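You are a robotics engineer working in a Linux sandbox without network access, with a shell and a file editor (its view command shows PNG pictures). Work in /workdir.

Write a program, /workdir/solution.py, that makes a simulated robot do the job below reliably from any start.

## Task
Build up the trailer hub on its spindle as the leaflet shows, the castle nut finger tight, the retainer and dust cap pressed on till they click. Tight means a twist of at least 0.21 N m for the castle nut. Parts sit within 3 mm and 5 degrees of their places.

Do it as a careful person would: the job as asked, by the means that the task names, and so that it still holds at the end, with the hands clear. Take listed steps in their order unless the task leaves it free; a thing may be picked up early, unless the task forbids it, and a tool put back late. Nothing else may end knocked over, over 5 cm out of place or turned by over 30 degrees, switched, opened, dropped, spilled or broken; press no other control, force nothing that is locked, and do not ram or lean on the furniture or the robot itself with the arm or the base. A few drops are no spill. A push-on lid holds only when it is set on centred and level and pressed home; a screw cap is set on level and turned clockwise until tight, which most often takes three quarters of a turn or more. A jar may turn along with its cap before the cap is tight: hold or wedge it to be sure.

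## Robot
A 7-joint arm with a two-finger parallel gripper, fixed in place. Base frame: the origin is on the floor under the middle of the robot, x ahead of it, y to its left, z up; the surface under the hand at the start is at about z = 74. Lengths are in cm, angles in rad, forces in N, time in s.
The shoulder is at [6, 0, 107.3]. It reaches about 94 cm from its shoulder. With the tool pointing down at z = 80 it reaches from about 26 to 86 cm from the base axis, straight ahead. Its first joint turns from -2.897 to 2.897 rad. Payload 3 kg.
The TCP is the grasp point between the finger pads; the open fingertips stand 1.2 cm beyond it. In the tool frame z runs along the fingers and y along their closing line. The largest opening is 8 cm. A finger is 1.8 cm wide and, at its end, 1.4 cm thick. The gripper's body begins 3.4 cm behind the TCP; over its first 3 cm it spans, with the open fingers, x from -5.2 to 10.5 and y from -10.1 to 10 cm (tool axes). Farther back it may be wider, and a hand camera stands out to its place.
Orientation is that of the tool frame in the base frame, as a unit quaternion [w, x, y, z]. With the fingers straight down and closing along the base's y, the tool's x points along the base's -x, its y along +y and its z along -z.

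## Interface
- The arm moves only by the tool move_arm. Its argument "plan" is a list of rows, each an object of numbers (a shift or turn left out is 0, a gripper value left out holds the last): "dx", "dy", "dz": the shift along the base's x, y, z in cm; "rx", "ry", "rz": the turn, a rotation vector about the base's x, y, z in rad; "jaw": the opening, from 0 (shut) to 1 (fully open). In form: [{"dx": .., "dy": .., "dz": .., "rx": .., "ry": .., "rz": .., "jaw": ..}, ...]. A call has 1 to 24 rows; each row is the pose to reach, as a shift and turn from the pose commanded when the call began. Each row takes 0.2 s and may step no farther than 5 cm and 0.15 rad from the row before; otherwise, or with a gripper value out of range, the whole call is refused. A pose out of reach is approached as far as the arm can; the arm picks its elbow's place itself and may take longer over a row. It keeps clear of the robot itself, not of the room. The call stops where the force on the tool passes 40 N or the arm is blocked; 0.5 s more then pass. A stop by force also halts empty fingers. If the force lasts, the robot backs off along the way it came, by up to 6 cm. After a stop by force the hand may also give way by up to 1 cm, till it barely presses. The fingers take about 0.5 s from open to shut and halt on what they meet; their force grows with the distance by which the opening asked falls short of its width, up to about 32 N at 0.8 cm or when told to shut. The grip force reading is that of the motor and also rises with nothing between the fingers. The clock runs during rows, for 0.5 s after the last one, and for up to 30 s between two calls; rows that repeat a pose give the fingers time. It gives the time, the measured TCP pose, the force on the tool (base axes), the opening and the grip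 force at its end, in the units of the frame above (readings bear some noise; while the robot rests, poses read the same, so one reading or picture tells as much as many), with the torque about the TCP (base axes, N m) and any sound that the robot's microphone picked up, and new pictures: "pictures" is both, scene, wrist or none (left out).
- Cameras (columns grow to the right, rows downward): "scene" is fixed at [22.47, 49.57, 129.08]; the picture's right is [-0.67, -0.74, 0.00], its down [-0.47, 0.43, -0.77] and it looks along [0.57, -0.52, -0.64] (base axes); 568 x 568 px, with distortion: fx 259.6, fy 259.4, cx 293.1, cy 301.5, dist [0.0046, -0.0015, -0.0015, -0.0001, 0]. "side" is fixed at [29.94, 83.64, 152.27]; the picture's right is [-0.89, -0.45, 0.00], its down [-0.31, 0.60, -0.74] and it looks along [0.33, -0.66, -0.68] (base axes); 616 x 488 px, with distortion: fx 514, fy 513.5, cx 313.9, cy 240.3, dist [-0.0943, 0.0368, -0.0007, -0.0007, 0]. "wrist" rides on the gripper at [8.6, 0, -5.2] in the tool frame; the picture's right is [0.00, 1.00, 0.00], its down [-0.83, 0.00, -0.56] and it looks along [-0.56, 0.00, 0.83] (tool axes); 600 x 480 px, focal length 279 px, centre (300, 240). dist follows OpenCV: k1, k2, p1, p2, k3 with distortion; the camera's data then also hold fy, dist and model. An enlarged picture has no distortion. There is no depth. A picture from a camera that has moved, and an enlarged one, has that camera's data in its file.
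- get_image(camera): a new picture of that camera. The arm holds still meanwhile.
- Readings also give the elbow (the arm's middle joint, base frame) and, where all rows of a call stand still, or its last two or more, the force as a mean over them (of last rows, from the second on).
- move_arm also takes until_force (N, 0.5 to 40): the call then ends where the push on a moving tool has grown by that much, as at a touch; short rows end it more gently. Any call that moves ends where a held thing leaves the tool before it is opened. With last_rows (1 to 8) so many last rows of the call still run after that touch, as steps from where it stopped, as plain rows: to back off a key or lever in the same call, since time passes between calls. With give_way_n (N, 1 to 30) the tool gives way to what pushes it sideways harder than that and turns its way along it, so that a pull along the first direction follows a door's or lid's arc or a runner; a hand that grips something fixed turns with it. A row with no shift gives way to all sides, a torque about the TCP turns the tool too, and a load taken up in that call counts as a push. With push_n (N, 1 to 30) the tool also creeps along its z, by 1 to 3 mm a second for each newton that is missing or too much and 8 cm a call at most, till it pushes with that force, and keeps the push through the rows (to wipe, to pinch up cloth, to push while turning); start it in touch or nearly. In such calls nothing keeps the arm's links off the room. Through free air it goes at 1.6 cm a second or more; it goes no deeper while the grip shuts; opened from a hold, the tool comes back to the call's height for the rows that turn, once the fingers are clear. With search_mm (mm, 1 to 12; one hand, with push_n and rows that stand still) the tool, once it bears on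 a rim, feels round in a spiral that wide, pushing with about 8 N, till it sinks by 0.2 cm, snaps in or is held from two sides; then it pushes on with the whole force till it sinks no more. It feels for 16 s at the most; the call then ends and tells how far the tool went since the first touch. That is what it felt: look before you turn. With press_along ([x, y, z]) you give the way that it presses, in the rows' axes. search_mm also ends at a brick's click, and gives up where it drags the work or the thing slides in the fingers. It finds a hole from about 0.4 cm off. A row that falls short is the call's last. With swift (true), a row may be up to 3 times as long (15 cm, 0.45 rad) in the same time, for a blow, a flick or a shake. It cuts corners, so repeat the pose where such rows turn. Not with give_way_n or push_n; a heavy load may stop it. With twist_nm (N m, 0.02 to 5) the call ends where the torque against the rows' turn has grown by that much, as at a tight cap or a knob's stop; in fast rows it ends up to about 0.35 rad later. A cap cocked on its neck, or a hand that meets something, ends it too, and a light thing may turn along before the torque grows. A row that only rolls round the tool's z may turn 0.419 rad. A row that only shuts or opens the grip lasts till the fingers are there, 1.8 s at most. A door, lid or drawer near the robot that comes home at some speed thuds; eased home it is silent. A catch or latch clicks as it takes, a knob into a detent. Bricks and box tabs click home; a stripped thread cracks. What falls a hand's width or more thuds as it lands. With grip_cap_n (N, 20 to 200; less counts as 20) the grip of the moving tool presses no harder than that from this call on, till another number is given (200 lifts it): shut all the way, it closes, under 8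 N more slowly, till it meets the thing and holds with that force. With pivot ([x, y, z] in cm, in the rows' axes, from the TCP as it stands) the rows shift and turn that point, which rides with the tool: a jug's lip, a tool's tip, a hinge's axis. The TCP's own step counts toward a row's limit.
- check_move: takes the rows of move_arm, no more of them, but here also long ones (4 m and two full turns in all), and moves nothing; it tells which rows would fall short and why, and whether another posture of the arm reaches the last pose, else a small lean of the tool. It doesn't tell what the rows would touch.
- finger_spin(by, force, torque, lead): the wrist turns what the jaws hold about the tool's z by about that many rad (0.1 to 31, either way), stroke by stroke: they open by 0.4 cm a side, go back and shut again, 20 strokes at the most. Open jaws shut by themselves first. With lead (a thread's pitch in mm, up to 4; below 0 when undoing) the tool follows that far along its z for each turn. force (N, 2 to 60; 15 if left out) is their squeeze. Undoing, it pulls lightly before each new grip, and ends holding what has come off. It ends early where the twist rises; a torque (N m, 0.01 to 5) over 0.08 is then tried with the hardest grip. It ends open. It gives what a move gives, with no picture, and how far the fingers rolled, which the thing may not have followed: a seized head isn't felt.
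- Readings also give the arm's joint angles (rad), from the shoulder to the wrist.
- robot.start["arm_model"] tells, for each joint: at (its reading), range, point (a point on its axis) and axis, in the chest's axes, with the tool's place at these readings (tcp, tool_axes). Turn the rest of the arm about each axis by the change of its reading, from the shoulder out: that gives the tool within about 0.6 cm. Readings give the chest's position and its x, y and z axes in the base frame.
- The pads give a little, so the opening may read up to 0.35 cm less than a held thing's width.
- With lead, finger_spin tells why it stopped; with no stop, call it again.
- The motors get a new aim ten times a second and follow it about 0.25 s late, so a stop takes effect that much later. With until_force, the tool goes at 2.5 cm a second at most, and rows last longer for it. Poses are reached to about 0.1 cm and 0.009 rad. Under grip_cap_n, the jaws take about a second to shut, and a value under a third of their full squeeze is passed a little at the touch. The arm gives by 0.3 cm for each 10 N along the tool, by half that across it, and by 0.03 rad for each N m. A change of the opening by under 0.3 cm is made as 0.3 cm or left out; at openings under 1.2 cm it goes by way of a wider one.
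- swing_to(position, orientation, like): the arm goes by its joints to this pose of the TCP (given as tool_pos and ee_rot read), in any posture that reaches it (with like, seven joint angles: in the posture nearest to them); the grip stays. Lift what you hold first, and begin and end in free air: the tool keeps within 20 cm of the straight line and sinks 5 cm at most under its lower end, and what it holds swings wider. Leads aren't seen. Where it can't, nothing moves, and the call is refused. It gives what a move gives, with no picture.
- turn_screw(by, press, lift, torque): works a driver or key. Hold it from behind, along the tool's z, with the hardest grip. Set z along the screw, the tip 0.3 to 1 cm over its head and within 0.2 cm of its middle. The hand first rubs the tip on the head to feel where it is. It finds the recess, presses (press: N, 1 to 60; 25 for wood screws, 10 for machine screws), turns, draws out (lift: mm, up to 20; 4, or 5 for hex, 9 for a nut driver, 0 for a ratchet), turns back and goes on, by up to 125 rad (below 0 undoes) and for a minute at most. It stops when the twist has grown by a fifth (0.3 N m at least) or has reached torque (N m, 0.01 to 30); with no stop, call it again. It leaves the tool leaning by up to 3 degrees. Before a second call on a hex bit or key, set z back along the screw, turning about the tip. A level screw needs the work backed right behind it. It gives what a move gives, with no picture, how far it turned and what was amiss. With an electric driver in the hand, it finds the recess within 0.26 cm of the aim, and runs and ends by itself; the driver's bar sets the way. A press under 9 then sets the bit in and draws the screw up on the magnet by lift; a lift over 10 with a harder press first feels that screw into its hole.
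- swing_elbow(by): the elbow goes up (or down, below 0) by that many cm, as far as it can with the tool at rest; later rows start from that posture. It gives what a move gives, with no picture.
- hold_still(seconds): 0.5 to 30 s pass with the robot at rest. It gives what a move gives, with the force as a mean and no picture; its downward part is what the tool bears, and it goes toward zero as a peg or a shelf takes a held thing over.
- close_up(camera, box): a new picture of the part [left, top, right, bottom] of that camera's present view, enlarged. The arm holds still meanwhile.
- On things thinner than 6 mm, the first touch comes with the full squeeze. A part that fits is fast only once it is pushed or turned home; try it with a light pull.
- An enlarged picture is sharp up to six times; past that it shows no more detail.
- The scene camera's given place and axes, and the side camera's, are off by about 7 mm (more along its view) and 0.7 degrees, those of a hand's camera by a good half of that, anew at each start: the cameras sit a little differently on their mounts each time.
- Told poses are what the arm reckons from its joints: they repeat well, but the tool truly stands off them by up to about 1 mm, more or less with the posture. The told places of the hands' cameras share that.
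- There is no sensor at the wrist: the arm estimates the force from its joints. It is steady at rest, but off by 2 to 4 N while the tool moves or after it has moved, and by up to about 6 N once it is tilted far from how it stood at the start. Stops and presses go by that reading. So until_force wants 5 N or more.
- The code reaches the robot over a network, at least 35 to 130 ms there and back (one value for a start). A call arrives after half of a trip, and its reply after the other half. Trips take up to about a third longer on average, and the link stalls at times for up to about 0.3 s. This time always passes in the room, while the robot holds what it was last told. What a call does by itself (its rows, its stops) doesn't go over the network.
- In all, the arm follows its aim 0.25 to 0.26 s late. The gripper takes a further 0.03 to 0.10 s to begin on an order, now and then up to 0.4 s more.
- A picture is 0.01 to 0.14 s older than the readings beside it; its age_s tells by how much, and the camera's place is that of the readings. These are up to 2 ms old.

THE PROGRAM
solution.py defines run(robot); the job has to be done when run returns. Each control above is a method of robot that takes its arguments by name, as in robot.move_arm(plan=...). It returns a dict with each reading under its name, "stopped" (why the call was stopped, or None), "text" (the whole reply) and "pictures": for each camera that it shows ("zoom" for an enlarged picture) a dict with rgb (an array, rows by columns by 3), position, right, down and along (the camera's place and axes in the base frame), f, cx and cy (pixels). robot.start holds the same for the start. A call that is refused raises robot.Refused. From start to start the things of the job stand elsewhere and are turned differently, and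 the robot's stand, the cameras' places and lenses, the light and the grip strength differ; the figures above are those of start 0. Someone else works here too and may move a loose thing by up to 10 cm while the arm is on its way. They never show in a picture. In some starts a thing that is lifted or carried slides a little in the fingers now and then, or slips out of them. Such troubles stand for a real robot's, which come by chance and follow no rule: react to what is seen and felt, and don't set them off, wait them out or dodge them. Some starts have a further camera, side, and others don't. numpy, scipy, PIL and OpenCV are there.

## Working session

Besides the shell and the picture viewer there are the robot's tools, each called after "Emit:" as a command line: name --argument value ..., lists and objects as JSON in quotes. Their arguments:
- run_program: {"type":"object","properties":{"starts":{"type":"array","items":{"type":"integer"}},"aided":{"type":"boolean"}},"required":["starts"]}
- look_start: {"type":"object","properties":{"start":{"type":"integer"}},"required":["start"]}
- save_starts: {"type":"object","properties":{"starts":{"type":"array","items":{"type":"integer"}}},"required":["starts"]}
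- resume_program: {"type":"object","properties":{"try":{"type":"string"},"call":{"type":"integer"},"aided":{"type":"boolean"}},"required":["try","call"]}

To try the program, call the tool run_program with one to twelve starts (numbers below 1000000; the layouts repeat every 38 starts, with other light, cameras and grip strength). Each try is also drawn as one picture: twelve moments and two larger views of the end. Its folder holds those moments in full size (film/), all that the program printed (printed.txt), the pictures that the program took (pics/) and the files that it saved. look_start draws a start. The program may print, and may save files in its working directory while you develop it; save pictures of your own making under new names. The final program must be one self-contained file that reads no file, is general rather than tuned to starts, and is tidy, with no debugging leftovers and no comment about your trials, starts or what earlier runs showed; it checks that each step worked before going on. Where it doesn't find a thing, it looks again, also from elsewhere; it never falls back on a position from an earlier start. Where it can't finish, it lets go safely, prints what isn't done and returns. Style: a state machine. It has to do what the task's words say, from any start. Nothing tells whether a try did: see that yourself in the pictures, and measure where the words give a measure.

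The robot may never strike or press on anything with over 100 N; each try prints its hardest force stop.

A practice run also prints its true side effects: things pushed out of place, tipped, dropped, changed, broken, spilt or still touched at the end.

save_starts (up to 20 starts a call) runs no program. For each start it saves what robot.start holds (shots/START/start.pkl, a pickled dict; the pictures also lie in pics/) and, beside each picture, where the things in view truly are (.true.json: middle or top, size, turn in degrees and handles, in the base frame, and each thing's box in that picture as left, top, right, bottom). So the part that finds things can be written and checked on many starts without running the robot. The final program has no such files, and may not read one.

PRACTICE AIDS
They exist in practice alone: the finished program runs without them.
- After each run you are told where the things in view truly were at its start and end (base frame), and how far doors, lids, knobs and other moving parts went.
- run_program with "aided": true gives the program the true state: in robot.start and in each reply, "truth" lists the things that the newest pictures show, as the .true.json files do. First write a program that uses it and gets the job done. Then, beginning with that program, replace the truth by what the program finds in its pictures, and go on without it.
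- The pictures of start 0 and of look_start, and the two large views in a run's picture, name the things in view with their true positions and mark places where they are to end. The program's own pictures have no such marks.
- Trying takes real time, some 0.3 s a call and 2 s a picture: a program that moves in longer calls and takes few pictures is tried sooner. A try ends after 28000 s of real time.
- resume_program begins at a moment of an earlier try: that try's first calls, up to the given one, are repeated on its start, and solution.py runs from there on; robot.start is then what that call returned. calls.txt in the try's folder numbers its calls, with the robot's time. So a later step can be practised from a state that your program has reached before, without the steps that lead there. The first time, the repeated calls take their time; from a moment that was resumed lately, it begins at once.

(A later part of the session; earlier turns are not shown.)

```bash
cd /workdir && cat src/b_arm.py src/c_plan.py
```

```text
# ---------------------------------------------------------------- arm and camera

ROLL_MIDDLE, ROLL_REACH = 0.78, 2.6      # the yaws that the wrist allows, counted from the arm's bearing
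TIP = 1.2                                # the fingertips stand this far beyond the TCP


class Interrupted(Exception):
    """A move through free air didn't get to its end."""


def bearing(point):
    return np.arctan2(point[..., 1], point[..., 0] - SHOULDER[0])


def tool_axes(yaw, tilt=0.0):
    """The fingers point down; a tilt above 0 lowers the camera's side of the hand."""
    return turn(yaw * UP) @ turn(-tilt * ACROSS) @ DOWN


def attitude(position, axes):
    """The tool's lean about x and y and its yaw, the yaw counted the way the wrist gets there."""
    lean = lean_of(-axes[:, 2])
    across = turn(-lean) @ axes[:, 1]
    middle = bearing(position) + ROLL_MIDDLE
    return lean + UP * (middle + wrap(np.arctan2(-across[0], across[1]) - middle))


def axes_of(attitude):
    return turn(attitude * [1, 1, 0]) @ tool_axes(attitude[2])


class Arm:
    """Moves the tool to poses in the base frame and keeps the newest readings."""

    def __init__(self, robot):
        self.robot = robot
        self.sounds, self.lost_hold = "", False
        self.read(robot.start)

    def read(self, reply, aim=None):
        """Takes in a reply. aim is the commanded position and attitude, if the call ran as planned.
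        Rows count from the commanded pose, so that is followed here, evened out against the readings."""
        self.position, self.opening = np.array(reply["tool_pos"], float), reply["opening"]
        self.axes = Rotation.from_quat(np.roll(reply["ee_rot"], -1)).as_matrix()
        self.sounds += str(reply.get("heard") or "")
        self.lost_hold |= "left the tool" in (reply["stopped"] or "")
        reached = np.r_[self.position, attitude(self.position, self.axes)]
        if aim is None or reply["stopped"] or np.abs(reached - aim).max() > 0.35:
            self.aim, self.readings = reached, 1
        else:
            self.readings = min(self.readings + 1, 5)
            self.aim = aim + (reached - aim) / self.readings
        return reply

    @property
    def pose(self):
        return Pose(self.position, self.axes)

    @property
    def heard_click(self):
        return "snap" in self.sounds or "click" in self.sounds

    def jaws(self, opening):
        self.read(self.robot.move_arm(plan=[{"jaw": float(np.clip(opening / 8, 0, 1))}]), self.aim)

    def push(self, force):
        """Presses along the fingers, giving way to the sides."""
        self.read(self.robot.move_arm(plan=[{}] * 8, push_n=force, give_way_n=3))

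    def spin(self, way, torque, lead):
        """Screws what is held on (way 1) or off (way -1) by some turns. Tells what stopped it, or None."""
        return self.read(self.robot.finger_spin(by=31 * way, force=15, torque=torque, lead=lead * way))["stopped"]

    def follow(self, aims, **options):
        """Runs through these positions and attitudes in one call. Tells what stopped it, or None."""
        plan = []
        for aim in aims:
            rotation = Rotation.from_matrix(axes_of(aim[3:]) @ axes_of(self.aim[3:]).T).as_rotvec()
            row = np.r_[aim[:3] - self.aim[:3], rotation]
            plan.append(dict(zip(("dx", "dy", "dz", "rx", "ry", "rz"), map(float, row))))
        return self.read(self.robot.move_arm(plan=plan, **options), aims[-1])["stopped"]

    def move(self, position, axes=None, step=4.5, settle=0, **options):
        """Goes straight to the pose. Tells what stopped it on the way, or None."""
        goal = np.r_[position, attitude(position, axes_of(self.aim[3:]) if axes is None else axes)]
        for _ in range(12):
            way = goal - self.aim
            count = int(max(np.linalg.norm(way[:3]) / step, (np.linalg.norm(way[3:5]) + abs(way[5])) / 0.14)) + 1
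            aims = [self.aim + way * k / count for k in range(1, count + 1)]
            if count <= 20:
                return self.follow(aims + [goal] * settle, **options)
            stopped = self.follow(aims[:20], **options)
            if stopped:
                return stopped
        return "the arm doesn't get on"

    def go(self, position, axes=None, **options):
        stopped = self.move(position, axes, **options)
        if stopped or np.linalg.norm(self.position - position) > 1.0:
            raise Interrupted(stopped or "the pose is out of reach")

    def rise(self, height):
        if self.position[2] < height - 0.5:
            self.go(at_height(self.aim, height), step=3.0)

    def travel(self, position, axes, height):
        """Goes to the pose, crossing the bench no lower than that height."""
        self.rise(height)
        if position[2] < height - 0.5:
            self.go(at_height(position, height), axes)
        self.go(position, axes, settle=2)

    def feel_down(self, position, axes=None, force=6.0, step=0.25):
        """Goes down slowly till it touches something. Tells how far above the goal it ended."""
        self.move(position, axes, step, until_force=force)
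        return self.position[2] - position[2]


class Eye:
    """The hand camera."""

    def __init__(self, arm):
        self.arm, self.mount = arm, np.zeros(6)
        self.first_pose, self.first = arm.pose, self.wide()

    def wide(self):
        return View(self.arm.robot.get_image(camera="wrist")["pictures"]["wrist"], self.mount)

    def close(self, shape, pose, margin):
        """An enlarged picture of the shape and that many cm round it."""
        points = self.first_pose.place(self.arm.pose.local(pose.place(shape.above[0])))
        pixels, size = self.first.project(points), self.first.size
        extent = np.ptp(pixels, axis=0) + 2 * margin * self.first.scale(points.mean(0))
        box = np.round(size * np.clip((extent / size).max(), 1 / 6, 0.9) / 20) * 20
        box = np.round(size * box[0] / size[0])
        corner = np.clip(np.round((pixels.min(0) + pixels.max(0) - box) / 2), 0, size - box)
        reply = self.arm.robot.close_up(camera="wrist", box=[int(v) for v in (*corner, *(corner + box))])
        return View(reply["pictures"]["zoom"], self.mount)

    def calibrate(self, sightings):
        """Sets the camera's mount so that all sightings, each (view, points, pixels), show one spindle,
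        and gives that spindle."""
        def spindle_at(x):
            return Pose(at_height(x[6:8], BENCH), turn(x[8] * UP))

        def misfit(x):
            errors = [(view.project(spindle_at(x).place(points), x[:6]) - pixels).ravel() / np.sqrt(len(points))
                      for view, _, points, pixels in sightings]
            return np.concatenate([*errors, x[:3] / 0.4, x[3:6] / 0.007])

        last = sightings[-1][1]
        x = least_squares(misfit, np.r_[self.mount, last.foot[:2], last.yaw], x_scale="jac").x
        self.mount[:] = x[:6]
        return spindle_at(x)


# ---------------------------------------------------------------- the parts and the room for the hand

@dataclass(eq=False)
class Part:
    name: str
    look: str
    shape: Shape
    width: float                         # between the fingers
    grip: float                          # height of the TCP over its foot
    seat: float                          # height of its foot over the bench once it is fitted
    touch: float                         # and where it first bears when it is lowered
    fitting: str = "slip"                # "slip", "screw" or "press"
    squash: float = 0.0                  # a soft part is squeezed by just this much

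    @property
    def opening(self):
        """Of the fingers round it."""
        return min(self.width + 2.0, 8.0)

    def lies_alike(self, one, other):
        """Whether a grasp for one of these poses suits the other."""
        spin = wrap(one.yaw - other.yaw, self.shape.period) if self.shape.period and one.tilt < 0.1 else 0
        shift = np.linalg.norm(one.middle(self.shape) - other.middle(self.shape))
        return shift < 0.7 and np.linalg.norm(one.axis - other.axis) < 0.15 and abs(spin) < 0.15

    def columns(self, pose):
        """Upright cylinders (x, y, radius, top) that enclose the part."""
        x, y, z = pose.middle(self.shape)
        if self.shape is HUB:
            return [(x, y, radius, pose.foot[2] + top) for radius, top in ((6.2, 2.0), (5.7, 4.8), (2.85, 8.0))]
        return [(x, y, 4.6 if on_rest(self, pose) else self.shape.radius, z + self.shape.depth(np.pi - pose.tilt))]


PARTS = [Part("grease seal", "seal", SEAL, 4.6, 1.35, 3.8, 3.8, squash=1.1),
         Part("inner bearing", "bearing", NARROW_END_UP, 4.4, 1.0, 4.7, 4.7),
         Part("wheel hub", "hub", HUB, 5.7, 6.3, 4.35, 4.35),
         Part("outer bearing", "bearing", WIDE_END_UP, 4.4, 1.8, 10.2, 10.2),
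         Part("spindle washer", "washer", WASHER, 3.8, 0.95, 11.7, 11.7),
         Part("castle nut", "nut", NUT, 2.9, 1.8, 12.0, 13.0, "screw"),
         Part("nut retainer", "retainer", RETAINER, 3.3, 1.35, 13.5, 13.8, "press"),
         Part("dust cap", "cap", CAP, 4.7, 2.4, 11.77, 12.22, "press")]
WHEEL_HUB = PARTS[2]
REST_HEIGHT = 1.6                        # of the wooden rail that the washer lies on
ARM_LENGTH = 71.94                       # from the shoulder to the wrist, stretched
LEAFLET_SLOPE = np.radians(28)
GRASP_TILTS = (0, 0.12, 0.22, 0.33, 0.42, 0.5, 0.58, -0.12, -0.22, -0.33, -0.44, -0.55, -0.66, -0.78, -0.9, -1.0)
RELEASE_TILTS = np.linspace(-1.0, 0.5, 76)


def on_rest(part, pose):
    return part.shape is WASHER and abs(pose.foot[2] - BENCH - REST_HEIGHT) < 0.4 and pose.tilt < 0.1


def rail_yaw(view, washer):
    """The direction in which the wooden rest under the washer is longest."""
    offsets = level_grid(5.0, 0.2)
    wood = view.sample(view.colours()["wood"], (washer.foot - REST_HEIGHT / 2 * UP + offsets)[None])[0]
    wood *= np.linalg.norm(offsets, axis=1) < 5.0
    if wood.sum() < 50:
        return 0.0
    spread = np.cov(offsets[:, :2].T, aweights=wood)
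    return 0.5 * np.arctan2(2 * spread[0, 1], spread[0, 0] - spread[1, 1])


def box_points(x, y, z, spacing=1.6):
    sides = [np.linspace(low, high, int(np.ceil((high - low) / spacing)) + 1) for low, high in (x, y, z)]
    return np.array(list(product(*sides)))


HAND_BODY = np.vstack([box_points((-3.2, 3.2), (-10.1, 10.1), (-3.4, -3.4)),
                       box_points((-5.2, -5.2), (-10.1, 10.1), (-4.2, -4.2)),
                       box_points((-5.2, 3.2), (-10.1, 10.1), (-11, -5.9), 2.9),
                       box_points((4.8, 8.0), (-3.5, 3.5), (-3.4, -3.4)),
                       box_points((9.8, 9.8), (-3.5, 3.5), (-4.9, -4.9)),
                       box_points((6, 11.5), (-3.5, 3.5), (-11, -6.8), 3.0)])


def finger_points(opening):
    inner = opening / 2
    finger = np.vstack([box_points((-0.9, 0.9), (inner, inner + 1.5), (-1.0, TIP), 2.2),
                        box_points((-1.0, 1.0), (inner, inner + 3.2), (-2.2, -2.2), 2.0)])
    return np.vstack([finger, finger * [1, -1, 1]])


def hand_depth(tilt):
    """How far the fingertips, or at a steep tilt the hand's body, reach under the TCP."""
    sine, cosine = np.abs(np.sin(tilt)), np.cos(tilt)
    return np.maximum(TIP * cosine + 0.9 * sine, np.where(tilt < 0, 5.15 * sine - 4.4 * cosine, 9.75 * sine - 5.05 * cosine))


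def wrist_of(positions, axes):
    """Where the wrist's middle is for each pose of the tool."""
    along = axes[:, :, 2]
    knuckle = positions - 20.7 * along
    out = knuckle - SHOULDER
    return knuckle - 8.8 * unit(out - (out * along).sum(1, keepdims=True) * along)


def within_reach(positions, axes):
    """For each pose of the tool, whether the arm's length and the wrist's roll and bend allow it."""
    roll = np.arctan2(-axes[:, 0, 1], axes[:, 1, 1]) - bearing(positions)
    stretch = np.linalg.norm(wrist_of(positions, axes) - SHOULDER, axis=1)
    outward = np.arcsin((unit((positions - SHOULDER) * [1, 1, 0]) * axes[:, :, 2]).sum(1))
    return ((np.abs(wrap(roll - ROLL_MIDDLE)) < ROLL_REACH) & (stretch < ARM_LENGTH - 0.2)
            & (outward < 0.013 * level_distance(positions, SHOULDER) - 0.14))


@dataclass
class Surroundings:
    columns: list                        # the things on the bench, as upright cylinders
    leaflet: Pose
    failed: list                         # poses of the tool that came to nothing

    def room(self, positions, axes, opening):
        """For each pose of the tool, the least distance of hand and forearm from the things on the bench."""
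        fingers = finger_points(opening)
        tool_points = np.vstack([fingers, HAND_BODY, np.outer([-13, -18, -23], UP)])
        wrist = wrist_of(positions, axes)
        back = unit(SHOULDER - wrist)
        left = unit(np.cross(axes[:, :, 2], back))
        forearm = [wrist + along * back + side * left for along in (0, 5, 10, 15, 20) for side in (-0.5, 3.5, 7.5)]
        points = np.concatenate([positions[:, None] + np.einsum("nij,kj->nki", axes, tool_points),
                                 np.stack(forearm, 1)], 1).astype(np.float32)
        radii = np.r_[np.zeros(len(tool_points) - 3), np.full(3, 5.0), np.full(len(forearm), 5.3)]
        ahead, aside, above = np.moveaxis(self.leaflet.local(points), -1, 0)
        gaps = np.maximum(above * np.sin(LEAFLET_SLOPE) - ahead * np.cos(LEAFLET_SLOPE), np.abs(aside) - 30)
        gaps[:, len(fingers):] = np.minimum(gaps, above + 1.0)[:, len(fingers):]
        for x, y, radius, top in self.columns:
            out, over = np.hypot(points[..., 0] - x, points[..., 1] - y) - radius, points[..., 2] - top
            gaps = np.minimum(gaps, np.where((out > 0) & (over > 0), np.hypot(out, over), np.maximum(out, over)))
        return (gaps - radii).min(1)

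    def cost(self, positions, axes, opening):
        """For each pose of the tool, what speaks against it: little room, or an earlier failure like it."""
        room = self.room(positions, axes, opening)
        cost = 2 * np.maximum(2 - room, 0) + 12 * np.maximum(0.7 - room, 0)
        for pose in self.failed:
            unlike = ((positions - pose.foot) ** 2).sum(1) / 16 + 4 * ((axes - pose.axes) ** 2).sum((1, 2))
            cost = cost + 6 * np.exp(-unlike)
        return cost


@dataclass
class Grasp:
    axes: np.ndarray
    shift: np.ndarray                    # of the TCP from the part's middle
    direct: bool                         # the part can go straight on to the spindle in this grasp
    cost: float

    def tool_pose(self, part, place):
        return Pose(place.middle(part.shape) + self.shift, self.axes)


def closing_directions(part, pose):
    """A yaw of the tool that suits the part, and the period after which another does (0: all do)."""
    if np.sin(pose.tilt) > 0.1:
        return np.arctan2(pose.axis[1], pose.axis[0]), np.pi
    if on_rest(part, pose):
        return pose.yaw, np.pi
    if part.shape.period:
        return pose.yaw + np.pi / 2, part.shape.period
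    return bearing(pose.foot), 0.0


def plan_grasp(part, pose, surroundings, floor=BENCH):
    """The grasp that reaches the part with room to spare and lets the hand stand it most nearly upright,
    or None. The TCP stays above the floor."""
    shape, middle = part.shape, pose.middle(part.shape)
    support = middle[2] - shape.depth(pose.tilt)
    facing, period = closing_directions(part, pose)
    yaws, tilts, shorts = np.array(list(product(facing + np.arange(24) * np.pi / 12, GRASP_TILTS, (0, 0.4, 0.8, 1.2)))).T
    sine, cosine = np.abs(np.sin(tilts)), np.cos(tilts)
    askew = np.abs(wrap(yaws - facing, period)) if period else 0 * yaws
    able = ((shorts == 0) | (tilts != 0) & (shorts < TIP * sine + 0.9 * cosine - 0.45)) & (askew < 0.3)
    widest = shape.profile[shape.profile[:, 0] > shape.radius - 0.01]
    if max(pose.place(np.array([0, 0, z]))[2] for z in widest[:, 1]) < support + 0.45 and not on_rest(part, pose):
        able &= shorts == 0              # only the lowest corner of a tilted finger meets such a low rim
        shorts = TIP * sine - 0.65 * cosine
    ahead = np.c_[np.cos(yaws), np.sin(yaws), 0 * yaws]
    anchor = pose.place(part.grip * UP) if pose.tilt < 0.1 or shape is HUB else middle
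    positions = anchor - (shorts * np.sign(tilts))[:, None] * ahead
    lowest = BENCH + hand_depth(tilts) if on_rest(part, pose) else support + hand_depth(tilts) - 0.2
    positions[:, 2] = np.maximum(max(anchor[2], floor), lowest)
    axes = np.array([tool_axes(yaw, tilt) for yaw, tilt in zip(yaws, tilts)])
    able &= within_reach(positions, axes)
    if not able.any():
        return None
    lean = np.arctan2(ahead @ pose.axis, pose.axis[2])
    left_over = np.abs(wrap((lean + tilts)[:, None] - RELEASE_TILTS)).min(1)
    cost = (2 * (tilts != 0) + 4 * np.abs(tilts) + 3 * np.maximum(shorts, 0) + 5 * askew + 12 * left_over
            + 0.3 * np.abs(wrap(yaws - bearing(middle))) + 999 * ~able)
    cost[able] += surroundings.cost(positions[able], axes[able], part.opening)
    best = cost.argmin()
    direct = tilts[best] == 0 and pose.tilt < 0.1 and (askew[best] < 0.1 or shape is not NUT)
    return Grasp(axes[best], positions[best] - middle, direct, cost[best])


def plan_set_down(part, held, start, chart, surroundings):
    """The tool's pose that stands the held part as upright as it can on a free spot within easy reach, or None."""
    shape = part.shape
    tilt = max(RELEASE_TILTS, key=lambda tilt: (tool_axes(0, tilt) @ held.axis)[2])
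    standing = Pose(tool_axes(0, tilt) @ held.foot, tool_axes(0, tilt) @ held.axes)
    height = max(shape.depth(standing.tilt) - standing.middle(shape)[2], hand_depth(tilt))
    radius = level_distance(chart.grid, SHOULDER)
    free = (chart.share("green", 0, 0, shape.radius + 3) > 0.97) & chart.seen & (radius > 42) & (radius < 72)
    spots = chart.grid[::10, ::10][free[::10, ::10]] + height * UP
    if tilt < -0.6:
        spots = spots[np.abs(level_distance(spots, SHOULDER) - 52) < 4]
    if not len(spots):
        return None
    gaps = [level_distance(spots, np.array([x, y, 0])) - size - shape.radius - (11 if top > BENCH + 4 else 5)
            for x, y, size, top in surroundings.columns]
    gaps.append(-surroundings.leaflet.local(spots)[:, 0] - shape.radius - 12)
    spot_costs = 0.05 * level_distance(spots, start.foot) + np.maximum(-np.min(gaps, axis=0), 0)
    chosen, rolls = np.array(list(product(np.argsort(spot_costs)[:40], range(-3, 7)))).T
    positions = spots[chosen]
    axes = np.array([tool_axes(bearing(spot) + roll * np.pi / 6, tilt) for spot, roll in zip(positions, rolls)])
    cost = (spot_costs[chosen] + (0.1 + abs(tilt)) * np.abs(rolls) + 999 * ~within_reach(positions, axes)
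            + surroundings.cost(positions, axes, part.opening))
    return Pose(positions[cost.argmin()], axes[cost.argmin()]) if cost.min() < 999 else None
```

```bash
cd /workdir && sed -n 1,290p src/d_job.py
```

```text
# ---------------------------------------------------------------- the job

SPINDLE_TOP = BENCH + SPINDLE.height
HUB_RIM = BENCH + WHEEL_HUB.seat + HUB.height
PLATE_HEIGHT, FLANGE_HEIGHT = 0.5, 2.0
CLEAR_HEIGHT = SPINDLE_TOP + 6.0         # with the TCP this high the hand passes over everything
SURVEY_HEIGHT = BENCH + 36.0
VIEWPOINTS = [(-24, 0), (-2, 0), (-12, 22), (-12, -22), (-36, 18), (-36, -18)]   # ahead of, left of the spindle
NUT_TORQUE, NUT_PITCH = 0.35, 1.5
TRIES_PER_PART = 20


class GiveUp(Exception):
    """The job can't be finished."""


def best_sighting(sightings):
    """The (part, pose) that the picture confirms best."""
    return max(sightings, key=lambda sighting: sighting[1].match)


class Job:
    """The state machine. Each state is a method that does one step, checks it and names the next state."""

    def __init__(self, robot):
        self.robot, self.arm = robot, Arm(robot)
        self.eye = Eye(self.arm)
        self.spindle = self.leaflet = self.chart = None
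        self.todo = list(PARTS)
        self.wanted = self.part = PARTS[0]     # the part that is due, and the one that is dealt with now
        self.places = {}                 # where the loose parts lie
        self.tries = dict.fromkeys(PARTS, 0)
        self.failed = []                 # poses of the tool that came to nothing
        self.grasp = None
        self.held = None                 # the part's pose in the tool frame
        self.secured = False             # the part has been screwed tight or pressed home

    def run(self):
        state = self.find_spindle
        try:
            while state:
                try:
                    state = state()
                except (Interrupted, self.robot.Refused):
                    self.count_try()
                    state = self.recover
        except GiveUp as reason:
            self.stop(reason)

    # ---- what is known about the bench

    @property
    def fitted(self):
        return [part for part in PARTS if part not in self.todo]

    @property
    def missing(self):
        return [part for part in self.todo if part not in self.places]

    @property
    def holding(self):
        return bool(self.held) and not self.arm.lost_hold and self.arm.opening > self.part.width / 2

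    @property
    def hub(self):
        """The hub's pose, loose or fitted, or None."""
        return self.seat_of(WHEEL_HUB) if WHEEL_HUB in self.fitted else self.places.get(WHEEL_HUB)

    @property
    def floor(self):
        """The lowest that the TCP can go over the spindle."""
        return HUB_RIM + TIP + 0.1 if WHEEL_HUB in self.fitted else SPINDLE_TOP - 3.0

    @property
    def carrying_height(self):
        return max(CLEAR_HEIGHT - 1, SPINDLE_TOP + 3.0 + self.held.foot[2])

    def work_axes(self, roll=0.0):
        return tool_axes(bearing(self.spindle.foot) + roll)

    def seat_of(self, part):
        return Pose(self.spindle.foot + part.seat * UP)

    def hiders(self):
        """What stands on the plate and may hide an edge."""
        return [(SPINDLE.inside, self.spindle)] + [(part.shape.inside, self.seat_of(part)) for part in self.fitted]

    def supports(self, part, point):
        """The heights of what the part may lie on near that point."""
        heights = [BENCH, BENCH + REST_HEIGHT] if part.shape is WASHER else [BENCH]
        if level_distance(point, self.spindle.foot) < 9:
            heights.append(BENCH + PLATE_HEIGHT)
        if part is not WHEEL_HUB and self.hub and level_distance(point, self.hub.foot) < 7:
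            heights.append(self.hub.foot[2] + FLANGE_HEIGHT)
        return heights

    def surroundings(self, without=(), fitted=()):
        """What is in the hand's way, without some loose parts, and with some more parts on the spindle."""
        middle = self.spindle.foot[:2]
        columns = [(*middle, 1.25, SPINDLE_TOP - 1.5), (*middle, 0.95, SPINDLE_TOP), (*middle, 3.5, BENCH + 3.8)]
        columns += [(*corner[:2], 1.6, BENCH + 0.8)
                    for corner in self.spindle.place(box_points((-3.6, 3.6), (-5.6, 5.6), (0, 0), 3.6))]
        for part in PARTS:
            if part in self.fitted or part in fitted:
                columns += part.columns(self.seat_of(part))
            if part in self.places and part not in without:
                columns += part.columns(self.places[part])
        return Surroundings(columns, self.leaflet, self.failed)

    def grasp_of(self, part, without=(), fitted=()):
        return plan_grasp(part, self.places[part], self.surroundings((part, *without), fitted))

    # ---- looking

    def sight_spindle(self, reach):
        """A view of the spindle, its pose there, and the points of it that show, with their pixels."""
        view = self.eye.close(SPINDLE, self.spindle, reach + 0.5)
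        shifts = lattice(*[(way, reach, reach / 8) for way in np.eye(3)])
        pose = locate(view, SPINDLE, [self.spindle], shifts, freedom(0.5, 0.5, 0.5, 0.015, 0.015, 0.03), blur=2.5)
        points = view.visible(SPINDLE, pose)[0]
        return view, pose, points, view.project(pose.place(points))

    def sight_leaflet(self, chart):
        """The leaflet's foot is where the bench's green ends behind the spindle."""
        strips = self.spindle.place(lattice((ACROSS, 14, 1.0))[:, None] + np.outer(np.arange(8, 34, 0.25), ALONG))
        green = cv2.blur(chart.view.sample(chart.colours["green"], strips), (5, 1)) > 0.5
        ends = 8 + 0.25 * (green * np.arange(green.shape[1])).max(1)
        return Pose(self.spindle.place(np.percentile(ends, 60) * ALONG), self.spindle.axes)

    def fit_near(self, view, part, poses, reach):
        """The loose part's pose, within that level distance of one of these poses, which are alike in tilt."""
        slack = 0.05 * (np.sin(poses[0].tilt) > 0.01)
        ways = freedom(0.3, 0.3, 0.02 + 3 * slack, slack, slack, 0.1 if part.shape.period else slack)
        return locate(view, part.shape, poses, level_grid(reach, 0.1), ways, self.hiders(), blur=2.5, starts=2)

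    def fit_resting(self, view, part, point, reach, tilts):
        """The loose part's pose, if it shows near that point and rests at one of these tilts."""
        shape, sight, fits = part.shape, view.camera()[0] - point, []
        for support, tilt in product(self.supports(part, point), tilts):
            middle = point + sight * (support + shape.depth(tilt) - point[2]) / sight[2]
            fits.append(self.fit_near(view, part, poses_at_tilt(shape, middle, tilt), reach))
        pose = best_of(fits)
        if on_rest(part, pose):
            pose.axes = turn(rail_yaw(view, pose) * UP)
        return pose

    def sight_loose(self, parts, guess, reach, fallen=True):
        """Which of these parts lies near the guess, and how: (part, pose). It may have fallen over."""
        shape = parts[0].shape
        view, point = self.eye.close(shape, guess, reach + (3.5 if shape is WASHER else 1.0)), guess.middle(shape)
        upright = best_sighting([(part, self.fit_resting(view, part, point, reach, [0.0])) for part in parts])
        if upright[1].match > SURE_MATCH or not fallen:
            return upright
        tilted = best_sighting([(part, self.fit_resting(view, part, point, reach + 0.5, part.shape.tilts))
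                                for part in parts])
        return tilted if tilted[1].match > upright[1].match + 0.1 else upright

    def update_places(self, chart):
        """Checks the places of the loose parts against a wide picture, and looks closer at what is new."""
        ahead, aside, _ = np.moveaxis(self.leaflet.local(chart.grid), -1, 0)
        allowed = ((ahead < 0) | (np.abs(aside) > 30)) & (level_distance(chart.grid, self.spindle.foot) > 3.5)
        candidates = {look: chart.places(look, allowed) for look in LOOKS if look in [p.look for p in self.todo]}
        seen = {part for part in self.todo if part in self.places
                and any(level_distance(foot, self.places[part].foot) < 1.2 for _, foot in candidates[part.look])}
        for fallen, look in product((False, True), candidates):
            for score, foot in candidates[look]:
                unseen = [part for part in self.todo if part.look == look and part not in seen]
                if not unseen or (fallen or score < 0.5) and all(part in self.places for part in unseen):
                    break
                if any(level_distance(foot, self.places[part].foot) < part.shape.radius + 1 for part in seen):
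                    continue
                guess = Pose(foot + UP * (REST_HEIGHT if look == "washer" else 0))
                part, pose = self.sight_loose(unseen, guess, 2.0 if look == "hub" else 1.2, fallen)
                if pose.match > GOOD_MATCH:
                    self.places[part] = pose
                    seen.add(part)

    def sight_held(self):
        """Measures how the part sits in the fingers. Tells whether it shows there."""
        part, hand = self.part, self.arm.pose
        squash = np.diag([1, min((self.arm.opening + 0.06) / part.width, 1) if part.squash else 1, 1])
        along, across, out = hand.axes.T
        guess = Pose(hand.place(self.held.foot * [1, 0, 1]), hand.axes @ squash @ self.held.axes)
        view = self.eye.close(part.shape, guess, 1.0)
        poses = [guess.moved(part.shape, np.r_[0.9 * out, swing * across]) for swing in span(0.48, 0.08)]
        shifts = lattice((along, 0.9, 0.07), (across, 0.1, 0.1), (out, 1.5, 0.07))
        ways = freedom(0.2, 0.05, 0.1, 0.02, 0.03, 0.05 * bool(part.shape.period), hand.axes)
        pose = locate(view, part.shape, poses, shifts, ways, self.hiders(), starts=6)
        if pose.match > GOOD_MATCH:
            self.held = Pose(hand.local(pose.foot), np.linalg.inv(hand.axes @ squash) @ pose.axes)
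        return pose.match > GOOD_MATCH

    def fit_seated(self, part):
        """The part's pose if it is level on the spindle, at or a little over its seat."""
        shape, seat = part.shape, self.seat_of(part)
        shifts = lattice((ALONG, 0.1, 0.05), (ACROSS, 0.1, 0.05), (UP, 1.1, 0.08)) + 0.8 * UP
        ways = freedom(0.03, 0.03, 0.2, 0.02, 0.02, 0.05 * bool(shape.period))
        poses = poses_at_tilt(shape, seat.middle(shape), 0.0)
        return locate(self.eye.close(shape, seat, 1.0), shape, poses, shifts, ways, self.hiders())

    def fit_hanging(self, part):
        """The part's pose if it hangs anywhere on the spindle, level or not."""
        shape, seat = part.shape, self.seat_of(part)
        lifts = np.arange(1.0, max(SPINDLE.height - part.seat, 0.5) + 1.5, 2.0)
        view = self.eye.close(shape, Pose(seat.foot + lifts.mean() * UP), 1.5 + 0.6 * lifts.mean())
        poses = [pose for lift, tilt in product(lifts, (0.0, 0.2, 0.4, 0.6))
                 for pose in poses_at_tilt(shape, seat.middle(shape) + lift * UP, tilt)]
        shifts = lattice((ALONG, 1.0, 0.125), (ACROSS, 1.0, 0.125), (UP, 1.0, 0.2))
        return locate(view, shape, poses, shifts, freedom(0.2, 0.2, 0.2, 0.07, 0.07, 0.1), self.hiders(), 3.0, starts=6)

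    def sight_fitted(self, part):
        """The part's pose on the spindle, or None. What isn't plain to see has to show from two sides."""
        doubtful = []
        for roll in (0.0, 1.3, -1.3):
            self.arm.travel(at_height(self.spindle.foot, CLEAR_HEIGHT + 1), self.work_axes(roll), CLEAR_HEIGHT)
            seated = self.fit_seated(part)
            if seated.match > SURE_MATCH:
                return seated
            hanging = self.fit_hanging(part)
            pose = hanging if hanging.match > seated.match + 0.1 else seated
            if pose.match > GOOD_MATCH:
                if any(part.lies_alike(pose, other) for other in doubtful):
                    return pose
                doubtful.append(pose)
        return None

    # ---- states

    def find_spindle(self):
        for angle in (None, 0.4, -0.1, 0.9, -0.6, 1.4):
            if angle is not None:
                self.arm.travel(at_height(SHOULDER + 33 * heading(angle), SURVEY_HEIGHT), tool_axes(angle), SURVEY_HEIGHT)
            for _, foot in BenchMap(self.eye.wide()).places("spindle"):
                view = self.eye.close(SPINDLE_AND_PLATE, Pose(foot), 4.0)
                poses = [Pose(foot, turn(yaw * UP)) for yaw in bearing(foot) + span(np.pi / 2, 0.05)]
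                pose = locate(view, SPINDLE_AND_PLATE, poses, level_grid(3.5, 0.2), freedom(1, 1, 0.4, 0.007, 0.007, 0.1),
                              blur=2.5, reaches=(6, 4, 4))
                if pose.match > 0.35:
                    self.spindle = Pose(at_height(pose.foot, BENCH), turn(pose.yaw * UP))
                    return self.calibrate
        raise GiveUp("the spindle wasn't found")

    def calibrate(self):
        """Looks at the spindle from several sides, to learn its place and the camera's."""
        facing, sightings = bearing(self.spindle.foot), []
        for back, above, roll in ((16, 17, 0), (0, 12, -1.5), (0, 8, 2.6), (0, 2, 1.5), (0, 2, -1.2), (0, 1, 0)):
            position = at_height(self.spindle.foot - back * heading(facing), SPINDLE_TOP + above)
            with suppress(Interrupted):
                self.arm.travel(position, tool_axes(facing + roll), position[2])
                sighting = self.sight_spindle(1.0 if len(sightings) < 3 else 0.4)
                if sighting[1].match > 0.35:
                    sightings.append(sighting)
                    self.spindle = self.eye.calibrate(sightings)
        if len(sightings) < 4:
            raise Interrupted("the spindle couldn't be measured")
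        return self.survey

    def survey(self):
        """Looks over the bench, from further places as long as a part is missing."""
        for ahead, aside in VIEWPOINTS:
            out = (self.spindle.place(np.array([ahead, aside, 0])) - SHOULDER) * [1, 1, 0]
            position = at_height(SHOULDER + unit(out) * np.clip(np.linalg.norm(out), 30, 72), SURVEY_HEIGHT)
            self.arm.travel(position, tool_axes(self.spindle.yaw), CLEAR_HEIGHT)
            chart = BenchMap(self.eye.wide())
            if (ahead, aside) == VIEWPOINTS[0]:
                self.chart, self.leaflet = chart, self.leaflet or self.sight_leaflet(chart)
            self.update_places(chart)
            if not self.missing:
                return self.choose
        return self.hunt

    def hunt(self):
        """Looks for a missing part where its colours don't give it away: on the spindle, the plate and the hub."""
        part = self.part = self.missing[0]
        self.count_try()
        if self.sight_fitted(part):
            return self.inspect
        centres = [self.spindle.foot] + ([self.hub.foot + FLANGE_HEIGHT * UP] if self.hub else [])
        for centre, roll in product(centres, (0.0, 2.6)):
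            self.arm.travel(at_height(centre, CLEAR_HEIGHT + 6), tool_axes(bearing(centre) + roll), CLEAR_HEIGHT)
            spots = [centre + radius * heading(angle) for radius in ((5, 9) if centre is centres[0] else (5,))
                     for angle in np.linspace(0, 2 * np.pi, radius + 4, endpoint=False)]
            pose = best_of(self.sight_loose([part], Pose(spot), 1.8)[1] for spot in spots)
            if pose.match > GOOD_MATCH:
                self.places[part] = pose
                break
        if self.todo[0] not in self.places:
            raise GiveUp(f"the {self.todo[0].name} wasn't found")
```

```bash
cd /workdir && sed -n 290,522p src/d_job.py
```

```text
            raise GiveUp(f"the {self.todo[0].name} wasn't found")
        return self.choose

    def choose(self):
        """Picks the next part. Before it come a part that the hub would shut in, and one that is in the way."""
        def cost(part, **changes):
            grasp = self.grasp_of(part, **changes)
            return grasp.cost if grasp else 999.0

        movable = [part for part in self.todo if part in self.places and self.tries[part] < 4]
        self.wanted = self.todo[0]
        if self.wanted is WHEEL_HUB:
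            self.wanted = next((part for part in movable if part is not WHEEL_HUB and
                                cost(part, without=movable, fitted=[WHEEL_HUB]) > cost(part, without=movable) + 2), WHEEL_HUB)
        self.part, free = self.wanted, self.grasp_of(self.wanted, without=movable)
        if free and cost(self.wanted) > free.cost + 4:
            hand = free.tool_pose(self.wanted, self.places[self.wanted])
            self.part = min((part for part in movable if part is not self.wanted), key=lambda part: Surroundings(
                part.columns(self.places[part]), self.leaflet, []).room(hand.foot[None], hand.axes[None], self.wanted.opening))
        return self.approach

    def approach(self):
        """Hovers over the part and looks again, since it may have been moved."""
        part = self.part
        self.count_try()
        self.arm.jaws(part.opening)
        for _ in range(4):
            place, self.grasp = self.places[part], self.grasp_of(part)
            if not self.grasp:
                raise GiveUp(f"the {part.name} is out of reach")
            self.failed.append(self.grasp.tool_pose(part, place))
            self.arm.travel(self.failed[-1].foot + 7 * UP, self.grasp.axes, CLEAR_HEIGHT)
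            self.failed.pop()
            pose = self.places[part] = self.sight_loose([part], place, 1.5)[1]
            if pose.match < GOOD_MATCH:
                break
            if part.lies_alike(pose, place):
                return self.grip
        del self.places[part]
        return self.survey

    def grip(self):
        """Measures the part once more from close by, and takes it."""
        part, place = self.part, self.places.pop(self.part)
        self.failed.append(self.grasp.tool_pose(part, place))
        self.arm.go(self.failed[-1].foot + 1.5 * UP, self.grasp.axes, step=0.5, until_force=8)
        place = self.fit_near(self.eye.close(part.shape, place, 1.3), part, [place], 0.6)
        if place.match < GOOD_MATCH:
            raise Interrupted("the part isn't there")
        self.close_on(place)
        self.failed.pop()
        self.arm.go(self.arm.position + 2 * UP, step=1.0)
        return self.carry if part is self.todo[0] and self.grasp.direct else self.set_down

    def set_down(self):
        """Stands the part on a free spot as upright as the hand can, to grip it from straight above."""
        arm = self.arm
        surroundings = self.surroundings(fitted=[WHEEL_HUB])
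        if self.wanted in self.places:
            surroundings.columns.append((*self.places[self.wanted].foot[:2], 11.0, BENCH - 5))   # keeps the way to it free
        pose = plan_set_down(self.part, self.held, arm.pose, self.chart, surroundings)
        if not pose:
            raise GiveUp(f"there is no room to put down the {self.part.name}")
        self.failed.append(pose)
        arm.travel(pose.foot + 3 * UP, pose.axes, self.carrying_height)
        self.failed.pop()
        arm.feel_down(pose.foot - 0.7 * UP, pose.axes)
        self.let_go()
        arm.go(arm.position - 3 * arm.axes[:, 2], step=1.0)
        return self.survey

    def carry(self):
        """Brings the part over the spindle and measures how it sits in the fingers."""
        for roll, lift in ((0.0, 0), (1.2, 0), (-1.0, 6)):
            height = self.carrying_height + lift
            self.arm.travel(at_height(self.spindle.foot, height), self.work_axes(roll), height)
            if not self.holding:
                break
            if self.sight_held():
                return self.put_on if self.held.axis[2] < -np.cos(0.35) else self.set_down
        return self.recover

    def put_on(self):
        """Lowers the part over the spindle as far as the hand can follow, or till it bears.
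        A ring that catches on an edge tips in the fingers: it is levelled and tried nearer to that edge."""
        arm, part, middle = self.arm, self.part, self.spindle.foot
        top = max([SPINDLE_TOP] + [self.seat_of(other).foot[2] + other.shape.height for other in self.fitted])
        arm.go(*self.tool_pose_for(at_height(middle, top + 0.8)), step=1.0, settle=1)
        for force in (6, 7, 8, 10, 12, 15):
            position, axes = self.tool_pose_for(at_height(middle, BENCH + part.touch))
            arm.feel_down(at_height(position, max(position[2] - 0.5, self.floor)), axes, force)
            if not self.holding:
                return self.recover
            if arm.position[2] < max(position[2], self.floor) + 0.25:
                return {"slip": self.release, "screw": self.screw, "press": self.press}[part.fitting]
            if not self.sight_held():
                break
            foot, lean = arm.pose.place(self.held.foot), (arm.axes @ self.held.axis) * [1, 1, 0]
            middle = foot - 0.03 * unit(lean) * (0.03 < np.linalg.norm(lean) < 0.2)
            arm.go(*self.tool_pose_for(middle + 0.8 * UP), step=0.5, settle=1)
        self.count_try()
        return self.carry

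    def release(self):
        self.let_go()
        return self.inspect

    def screw(self):
        for _ in range(4):
            stopped = self.arm.spin(1, NUT_TORQUE, NUT_PITCH)
            if stopped:
                self.secured = "torque asked" in stopped
                break
        self.let_go()
        return self.inspect

    def press(self):
        """Presses the held part on, harder and harder till it clicks."""
        for force in (10, 20, 30, 30):
            if not self.arm.heard_click:
                self.arm.push(force)
        self.secured = self.arm.heard_click
        self.let_go()
        self.arm.move(self.arm.position + 4.4 * UP)
        return self.inspect

    def press_top(self):
        """Presses the part home with the shut fingertips, which can press harder than a grip."""
        top = self.seat_of(self.part).place((self.part.shape.height + TIP) * UP)
        self.arm.jaws(0)
        self.arm.travel(top + 1.5 * UP, self.work_axes(), CLEAR_HEIGHT)
        self.arm.feel_down(top - 1.5 * UP, force=38, step=0.15)
        self.secured = True
        self.arm.rise(CLEAR_HEIGHT)
        self.let_go()
        return self.inspect

    def inspect(self):
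        """Checks that the part is in its place."""
        part = self.part
        pose = self.sight_fitted(part)
        if not pose:
            return self.survey
        gap, level = pose.foot[2] - self.seat_of(part).foot[2], pose.tilt < 0.07
        sunk = pose.middle(part.shape)[2] + part.shape.depth(np.pi - pose.tilt) < self.floor - TIP + 0.3
        if part is self.todo[0]:
            if level and gap < 0.22 and (self.secured or part.fitting == "slip") or sunk:
                self.places.pop(part, None)
                self.todo.remove(part)   # a ring that has sunk out of the fingers' reach is seated by the next part
                return self.survey if self.todo else self.finish
            if level and gap < 0.7 and part.fitting == "press" and not self.secured:
                return self.press_top
        self.count_try()
        self.grasp = plan_grasp(part, pose, self.surroundings(), self.floor)
        self.places[part] = pose
        return self.take_off

    def take_off(self):
        """Takes back the part that sits wrongly on the spindle."""
        arm, part, place = self.arm, self.part, self.places.pop(self.part)
        if not self.grasp:
            raise GiveUp(f"the {part.name} sits wrongly and can't be gripped")
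        self.failed.append(self.grasp.tool_pose(part, place))
        arm.jaws(part.opening)
        arm.travel(self.failed[-1].foot + 3 * UP, self.grasp.axes, CLEAR_HEIGHT)
        self.close_on(place)
        self.failed.pop()
        if part.fitting == "screw" and place.foot[2] < SPINDLE_TOP - 0.2:
            for _ in range(4):
                arm.spin(-1, 3 * NUT_TORQUE, NUT_PITCH)
                if arm.opening < part.width + 0.5:
                    break
            arm.jaws(0)
        arm.go(arm.position + 2 * UP, step=0.5)
        return self.carry if part is self.todo[0] and self.grasp.direct else self.set_down

    def recover(self):
        """After a mishap: puts down what is still held, or else looks where the part has got to."""
        if self.holding:
            return self.set_down
        self.let_go()
        self.arm.rise(CLEAR_HEIGHT)
        if not self.leaflet:
            return self.find_spindle
        return self.inspect if level_distance(self.arm.position, self.spindle.foot) < 6 else self.survey

    def finish(self):
        self.arm.move(at_height(self.arm.position, SURVEY_HEIGHT))
        print("The hub is built up.")

    # ---- helpers of the states

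    def count_try(self):
        self.tries[self.part] += 1
        if self.tries[self.part] > TRIES_PER_PART:
            raise GiveUp(f"the {self.part.name} couldn't be fitted")

    def close_on(self, place):
        """Lowers the open fingers round the part and shuts them on it."""
        part, arm, goal = self.part, self.arm, self.grasp.tool_pose(self.part, place)
        arm.go(goal.foot + 1.5 * UP, goal.axes, step=1.0)
        if arm.feel_down(goal.foot, goal.axes) > 0.5:
            raise Interrupted("the fingers met something")
        arm.jaws(part.width - part.squash if part.squash else 0)
        if abs(arm.opening - part.width + part.squash) > 0.6:
            raise Interrupted("the fingers missed the part")
        self.held = pose_about(part.shape, arm.pose.local(place.middle(part.shape)) * [1, 0, 1], arm.axes.T @ place.axes)
        arm.sounds, arm.lost_hold, self.secured = "", False, False

    def tool_pose_for(self, foot):
        """The tool's position and axes with the held part level and its foot at that point."""
        axes = turn(-lean_of(self.work_axes() @ self.held.axis)) @ self.work_axes()
        return foot - axes @ self.held.foot, axes

    def let_go(self):
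        self.arm.jaws(self.part.width + 2.3)
        self.held = None

    def stop(self, reason):
        """Puts down what is held, takes the hand away and tells what isn't done."""
        with suppress(GiveUp, Interrupted, self.robot.Refused):
            if self.holding:
                self.set_down()
        with suppress(Interrupted, self.robot.Refused):
            if self.holding:
                self.arm.feel_down(at_height(self.arm.position, BENCH))
            self.let_go()
            self.arm.rise(CLEAR_HEIGHT)
        print(f"Stopped: {reason}. Not fitted: {', '.join(part.name for part in self.todo)}.")


def run(robot):
    Job(robot).run()
```

```bash
cd /workdir && cat dev/build.py dev/hook.py dev/lab.py dev/summ.py dev/show.py
```

```text
import sys,re
src=''.join(open(f'/workdir/src/{n}.py').read() for n in ('a_vision','b_arm','c_plan','d_job'))
open('/workdir/dev/prog.py','w').write(src)
if 'final' not in sys.argv:
    st=src[src.index('# ---- states'):]
    if '# ---- helpers' in st: st=st[:st.index('# ---- helpers')]
    states=[n for n in re.findall(r'    def (\w+)\(self\):',st) if n!='let_go']
    src+='\nSTATES_FOR_HOOK='+repr(states)+open('/workdir/dev/hook.py').read()
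    for a in sys.argv[1:]:
        src+='\n'+open(a).read()
open('/workdir/solution.py','w').write(src)
compile(src,'solution.py','exec'); print('built',len(src.splitlines()))


# ======== development hook (never part of the final program)
import pickle as _pk, time as _tm
np.set_printoptions(precision=2, suppress=True, linewidth=200)
_LOG = []
_OUT = open('dev.txt', 'w'); _print = print; _BRIEF = []


def print(*a):
    line = ' '.join(map(str, a)); _OUT.write(line + '\n'); _OUT.flush()
    if line.startswith(('Stopped', 'The hub', 'END')): _print(line[:200])


_LAST = {}
_NAMES = {id(v): k for k, v in list(globals().items()) if isinstance(v, Shape)}
_TRUE = {"SEAL": "seal", "NARROW_END_UP": "bearing", "WIDE_END_UP": "bearing", "HUB": "hub", "WASHER": "washer", "NUT": "castle", "RETAINER": "retainer", "CAP": "cap"}


def _snap():
    j = _LAST.get('job')
    if not j or not j.spindle: return {}
    return dict(mount=j.eye.mount.copy(), spindle=(j.spindle.foot.copy(), j.spindle.axes.copy()), todo=[PARTS.index(p) for p in j.todo], part=PARTS.index(j.part),
                places={PARTS.index(p): (q.foot.copy(), q.axes.copy()) for p, q in j.places.items()}, leaflet=j.leaflet and j.leaflet.foot.copy(),
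                held=j.held and (j.held.foot.copy(), j.held.axes.copy()), opening=j.arm.opening)


class _Spy:
    def __init__(s, robot):
        s._r = robot; s.start = robot.start; s.Refused = robot.Refused; s.n = 0

    def __getattr__(s, name):
        f = getattr(s._r, name)

        def call(**kw):
            try:
                r = f(**kw)
            except s._r.Refused as e:
                print('   REFUSED', name, str(e)[:200]); raise
            s.n += 1; _LAST['n'] = s.n
            if 'tool_pos' in r: _LAST['r'] = r
            if name in ('get_image', 'close_up'):
                pic = dict(list(r['pictures'].values())[0])
                pic['rgb'] = cv2.imencode('.png', pic['rgb'])[1]
                _LOG.append(dict(pic=pic, **_snap(), truth=r.get('truth'), n=s.n, state=_LAST.get('state'), fits=[],
                                 p=_LAST.get('r', s.start)['tool_pos'], q=_LAST.get('r', s.start)['ee_rot']))
            else:
                odd = {k: v for k, v in r.items() if k in ('stopped', 'heard', 'fingers rolled') and v or 'reach' in k}
                if odd or 'push_n' in kw or name == 'finger_spin':
                    print('     ', s.n, name, {k: v for k, v in kw.items() if k != 'plan'}, 'p', r['tool_pos'], 'F', r['force'], 'op', r['opening'], str(odd).replace("'stopped': ", '').replace('stopped in ', '').replace('the force on the tool changed by as much as was asked', 'touch').replace('; the commanded pose is now the measured one', '')[:70])
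            return r
        return call


_locate = locate
_QUIET = [0]


def _note(view, shape, out, hiders, tag):
    name = _NAMES.get(id(shape), '?'); e = _LOG[-1]; note = ''
    if e['truth'] and name in _TRUE:
        ts = [t for t in e['truth'] if _TRUE[name] in t['name'] and 'rest' not in t['name']]
        if ts:
            mid = out.middle(shape)
            t = min(ts, key=lambda t: np.linalg.norm(mid - t['centre']))
            note = f"err {mid - t['centre']} true tilt {t.get('tilt')}"
    e['fits'].append(dict(shape=name, foot=out.foot.copy(), axes=out.axes.copy(), match=out.match, mount=view.mount.copy(),
                          px=view.project(out.place(view.visible(shape, out, hiders)[0]))))
    print(f"    {tag}[{len(_LOG) - 1}] {name} {out.foot} tilt {np.degrees(out.tilt):.1f} m {out.match:.2f} {note}")


def locate(view, shape, poses, shifts, ways, hiders=(), *a, **kw):
    out = _locate(view, shape, poses, shifts, ways, hiders, *a, **kw)
    if not _QUIET[0]: _note(view, shape, out, hiders, 'fit')
    return out


_fit_resting = Job.fit_resting


def _resting(self, view, part, point, reach, tilts):
    _QUIET[0] = 1
    try: out = _fit_resting(self, view, part, point, reach, tilts)
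    finally: _QUIET[0] = 0
    _note(view, part.shape, out, self.hiders(), 'fit' if len(tilts) == 1 else 'fallen')
    return out


Job.fit_resting = _resting


def _wrap(name):
    f = getattr(Job, name)

    def state(self):
        _LAST['job'] = self
        _LAST['state'] = name + ' ' + (self.part.name if self.part else '')
        r = _LAST.get('r', {})
        print(f"[{_LAST.get('n')}] t={r.get('time')} {_LAST['state']} p {self.arm.position} op {self.arm.opening}" + (f" held {self.held.foot} {self.held.axes[:, 2]}" if self.held else ''))
        try:
            return f(self)
        except (Interrupted, GiveUp) as e:
            print('   !!', type(e).__name__, e); raise
        finally:
            if name == 'calibrate': print('    mount', self.eye.mount * [1, 1, 1, 100, 100, 100], 'spindle', self.spindle.foot, round(self.spindle.yaw, 3))
            if name == 'approach' and self.grasp: g = self.grasp; print(f"    grasp roll {wrap(attitude(self.arm.position, g.axes)[2] - bearing(self.arm.position)):.2f} tilt {np.arcsin(-g.axes[2, 0]):.2f} shift {g.shift} cost {g.cost:.1f} direct {g.direct}")
            if name == 'survey' and self.leaflet and 'leaf' not in _LAST: _LAST['leaf'] = 1; print('    leaflet', self.spindle.local(self.leaflet.foot))
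    setattr(Job, name, state)


for _n in STATES_FOR_HOOK:
    _wrap(_n)


def run(robot):
    job = Job(_Spy(robot))
    try:
        job.run()
    finally:
        print('END t', _LAST.get('r', {}).get('time'), 'calls', _LAST.get('n'), 'pictures', len(_LOG), 'cpu', round(_tm.process_time()))
        _pk.dump(_LOG, open('log.pkl', 'wb'))
import sys,importlib,types,time; sys.path.insert(0,'/workdir/dev')
from show import *
from prog import *
import prog
np.set_printoptions(precision=2,suppress=True,linewidth=180)
def view_of(l,mount=None):
    pic=dict(l['pic']); pic['rgb']=rgb(l)
    return View(pic,(l['mount'] if 'mount' in l else l['fits'][0]['mount']) if mount is None else mount)
def hand_of(l): return Pose(np.array(l['p'],float),Rotation.from_quat(np.roll(l['q'],-1)).as_matrix())
def overlay(v,shape,pose,hiders=(),k=1):
    im=cv2.resize(v.rgb,None,fx=k,fy=k,interpolation=cv2.INTER_CUBIC)
    for p in (v.project(pose.place(v.visible(shape,pose,hiders)[0]))+0.5)*k-0.5: cv2.circle(im,(int(p[0]*8),int(p[1]*8)),10,(0,255,255),-1,cv2.LINE_AA,3)
    return im[::-1,::-1]
def job_of(l):
    j=Job.__new__(Job); v=view_of(l)
    j.eye=types.SimpleNamespace(close=lambda *a:v,wide=lambda:v,mount=v.mount)
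    h=hand_of(l); j.arm=types.SimpleNamespace(pose=h,opening=l.get('opening'),axes=h.axes,position=h.foot)
    j.failed=[]; j.tries=dict.fromkeys(PARTS,0)
    if 'spindle' in l:
        j.spindle=Pose(*l['spindle']); j.todo=[PARTS[k] for k in l['todo']]; j.part=PARTS[l['part']]
        j.places={PARTS[k]:Pose(*p) for k,p in l['places'].items()}; j.held=l['held'] and Pose(*l['held'])
        j.leaflet=None if l['leaflet'] is None else Pose(l['leaflet'],j.spindle.axes)
    else:
        j.spindle=Pose(np.array([0,0,74.])); j.todo=list(PARTS); j.places={}
    return j,v
KEY=['seal','bearing','hub','bearing','washer','castle','retainer','cap']
def truth_of(l,part,near):
    ts=[t for t in l['truth'] or [] if KEY[PARTS.index(part)] in t['name'] and 'rest' not in t['name']]
    return min(ts,key=lambda t:np.linalg.norm(near-t['centre'])) if ts else None
def runs(pat): return [d.split('/')[-1] for d in sorted(glob.glob('/workdir/runs/'+pat))]
def load(run):
    L=pickle.load(open('/workdir/runs/'+run+'/log.pkl','rb'))
    for i,l in enumerate(L): l['i']=i; l['run']=run
    return L
import sys,glob,re
for d in sorted(glob.glob('/workdir/runs/'+sys.argv[1]+'*'),key=lambda d:(d[:17],int(re.search(r'start(\d+)',d).group(1)))):
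    try: T=open(d+'/dev.txt').read().splitlines()
    except OSError: continue
    ev=[];st='';n=0
    for l in T:
        m=re.match(r'\[(\w+)\] t=\S+ (\w+) ?(.*?) p \[',l)
        if m:
            n=m.group(1); st=m.group(2)+':'+''.join(w[:3] for w in m.group(3).split()[-2:])
            if m.group(2) not in('find_spindle','calibrate','survey','choose','approach','grip','carry','put_on','release','inspect','screw','press','finish'): ev.append(f'{n}{st}')
        elif '!!' in l: ev.append('!'+('LEFT' if 'left the tool' in l else '40N' if '40 N' in l else l.split('!! ')[1][:50]))
        elif 'REFUSED' in l: ev.append('REFUSED')
        elif 'touch' in l and st.startswith('put_on:inn'): ev.append('c')
        elif 'push_n' in l and 'heard' in l: ev.append('snap'+re.search(r"'push_n': (\d+)",l).group(1))
        elif "'thud'" in l: ev.append('thud')
    print(d.split('/')[-1],' '.join(ev)[:int(sys.argv[2]) if len(sys.argv)>2 else 420],'|',T[-2][:40],T[-1][4:])
import sys,glob,cv2; sys.path.insert(0,'/workdir/dev')
from mont import *
def load(run):
    d=sorted(glob.glob('/workdir/runs/*'))[-1] if run=='-' else glob.glob('/workdir/runs/'+run+'*')[0]
    L=pickle.load(open(d+'/log.pkl','rb'))
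    for i,l in enumerate(L): l['i']=i; l['run']=d.split('/')[-1]
    return L
def rgb(l): return cv2.imdecode(l['pic']['rgb'],1)
def draw(l,over=True):
    im=rgb(l)
    if over and l['fits']:
        f=max(l['fits'],key=lambda f:f['match'])
        for p in f['px']: cv2.circle(im,(int(p[0]*8),int(p[1]*8)),8,(255,0,255),-1,cv2.LINE_AA,3)
    return im[::-1,::-1]
def label(l): return f"{l['run']} {l['i']} {l['state']} "+' '.join(f"{f['match']:.2f}" for f in l['fits'])
if __name__=='__main__':
    S=[]
    for a in sys.argv[1:]:
        if ':' not in a: continue
        run,sel=a.split(':',1); L=load(run)
        S+=[L[i] for i in eval(sel)] if sel[0] in '[r' and not sel[:3]=='rec' else [l for l in L if sel in (l['state'] or '')]
    cols=4 if len(S)>6 else 3
    mont([draw(l,'raw' not in sys.argv) for l in S],min(cols,len(S)),'/tmp/m1.png',[label(l) for l in S],scale=0.7 if len(S)>6 else 1)
```

```bash
cd /workdir && python dev/build.py final
```

```text
built 1362
```

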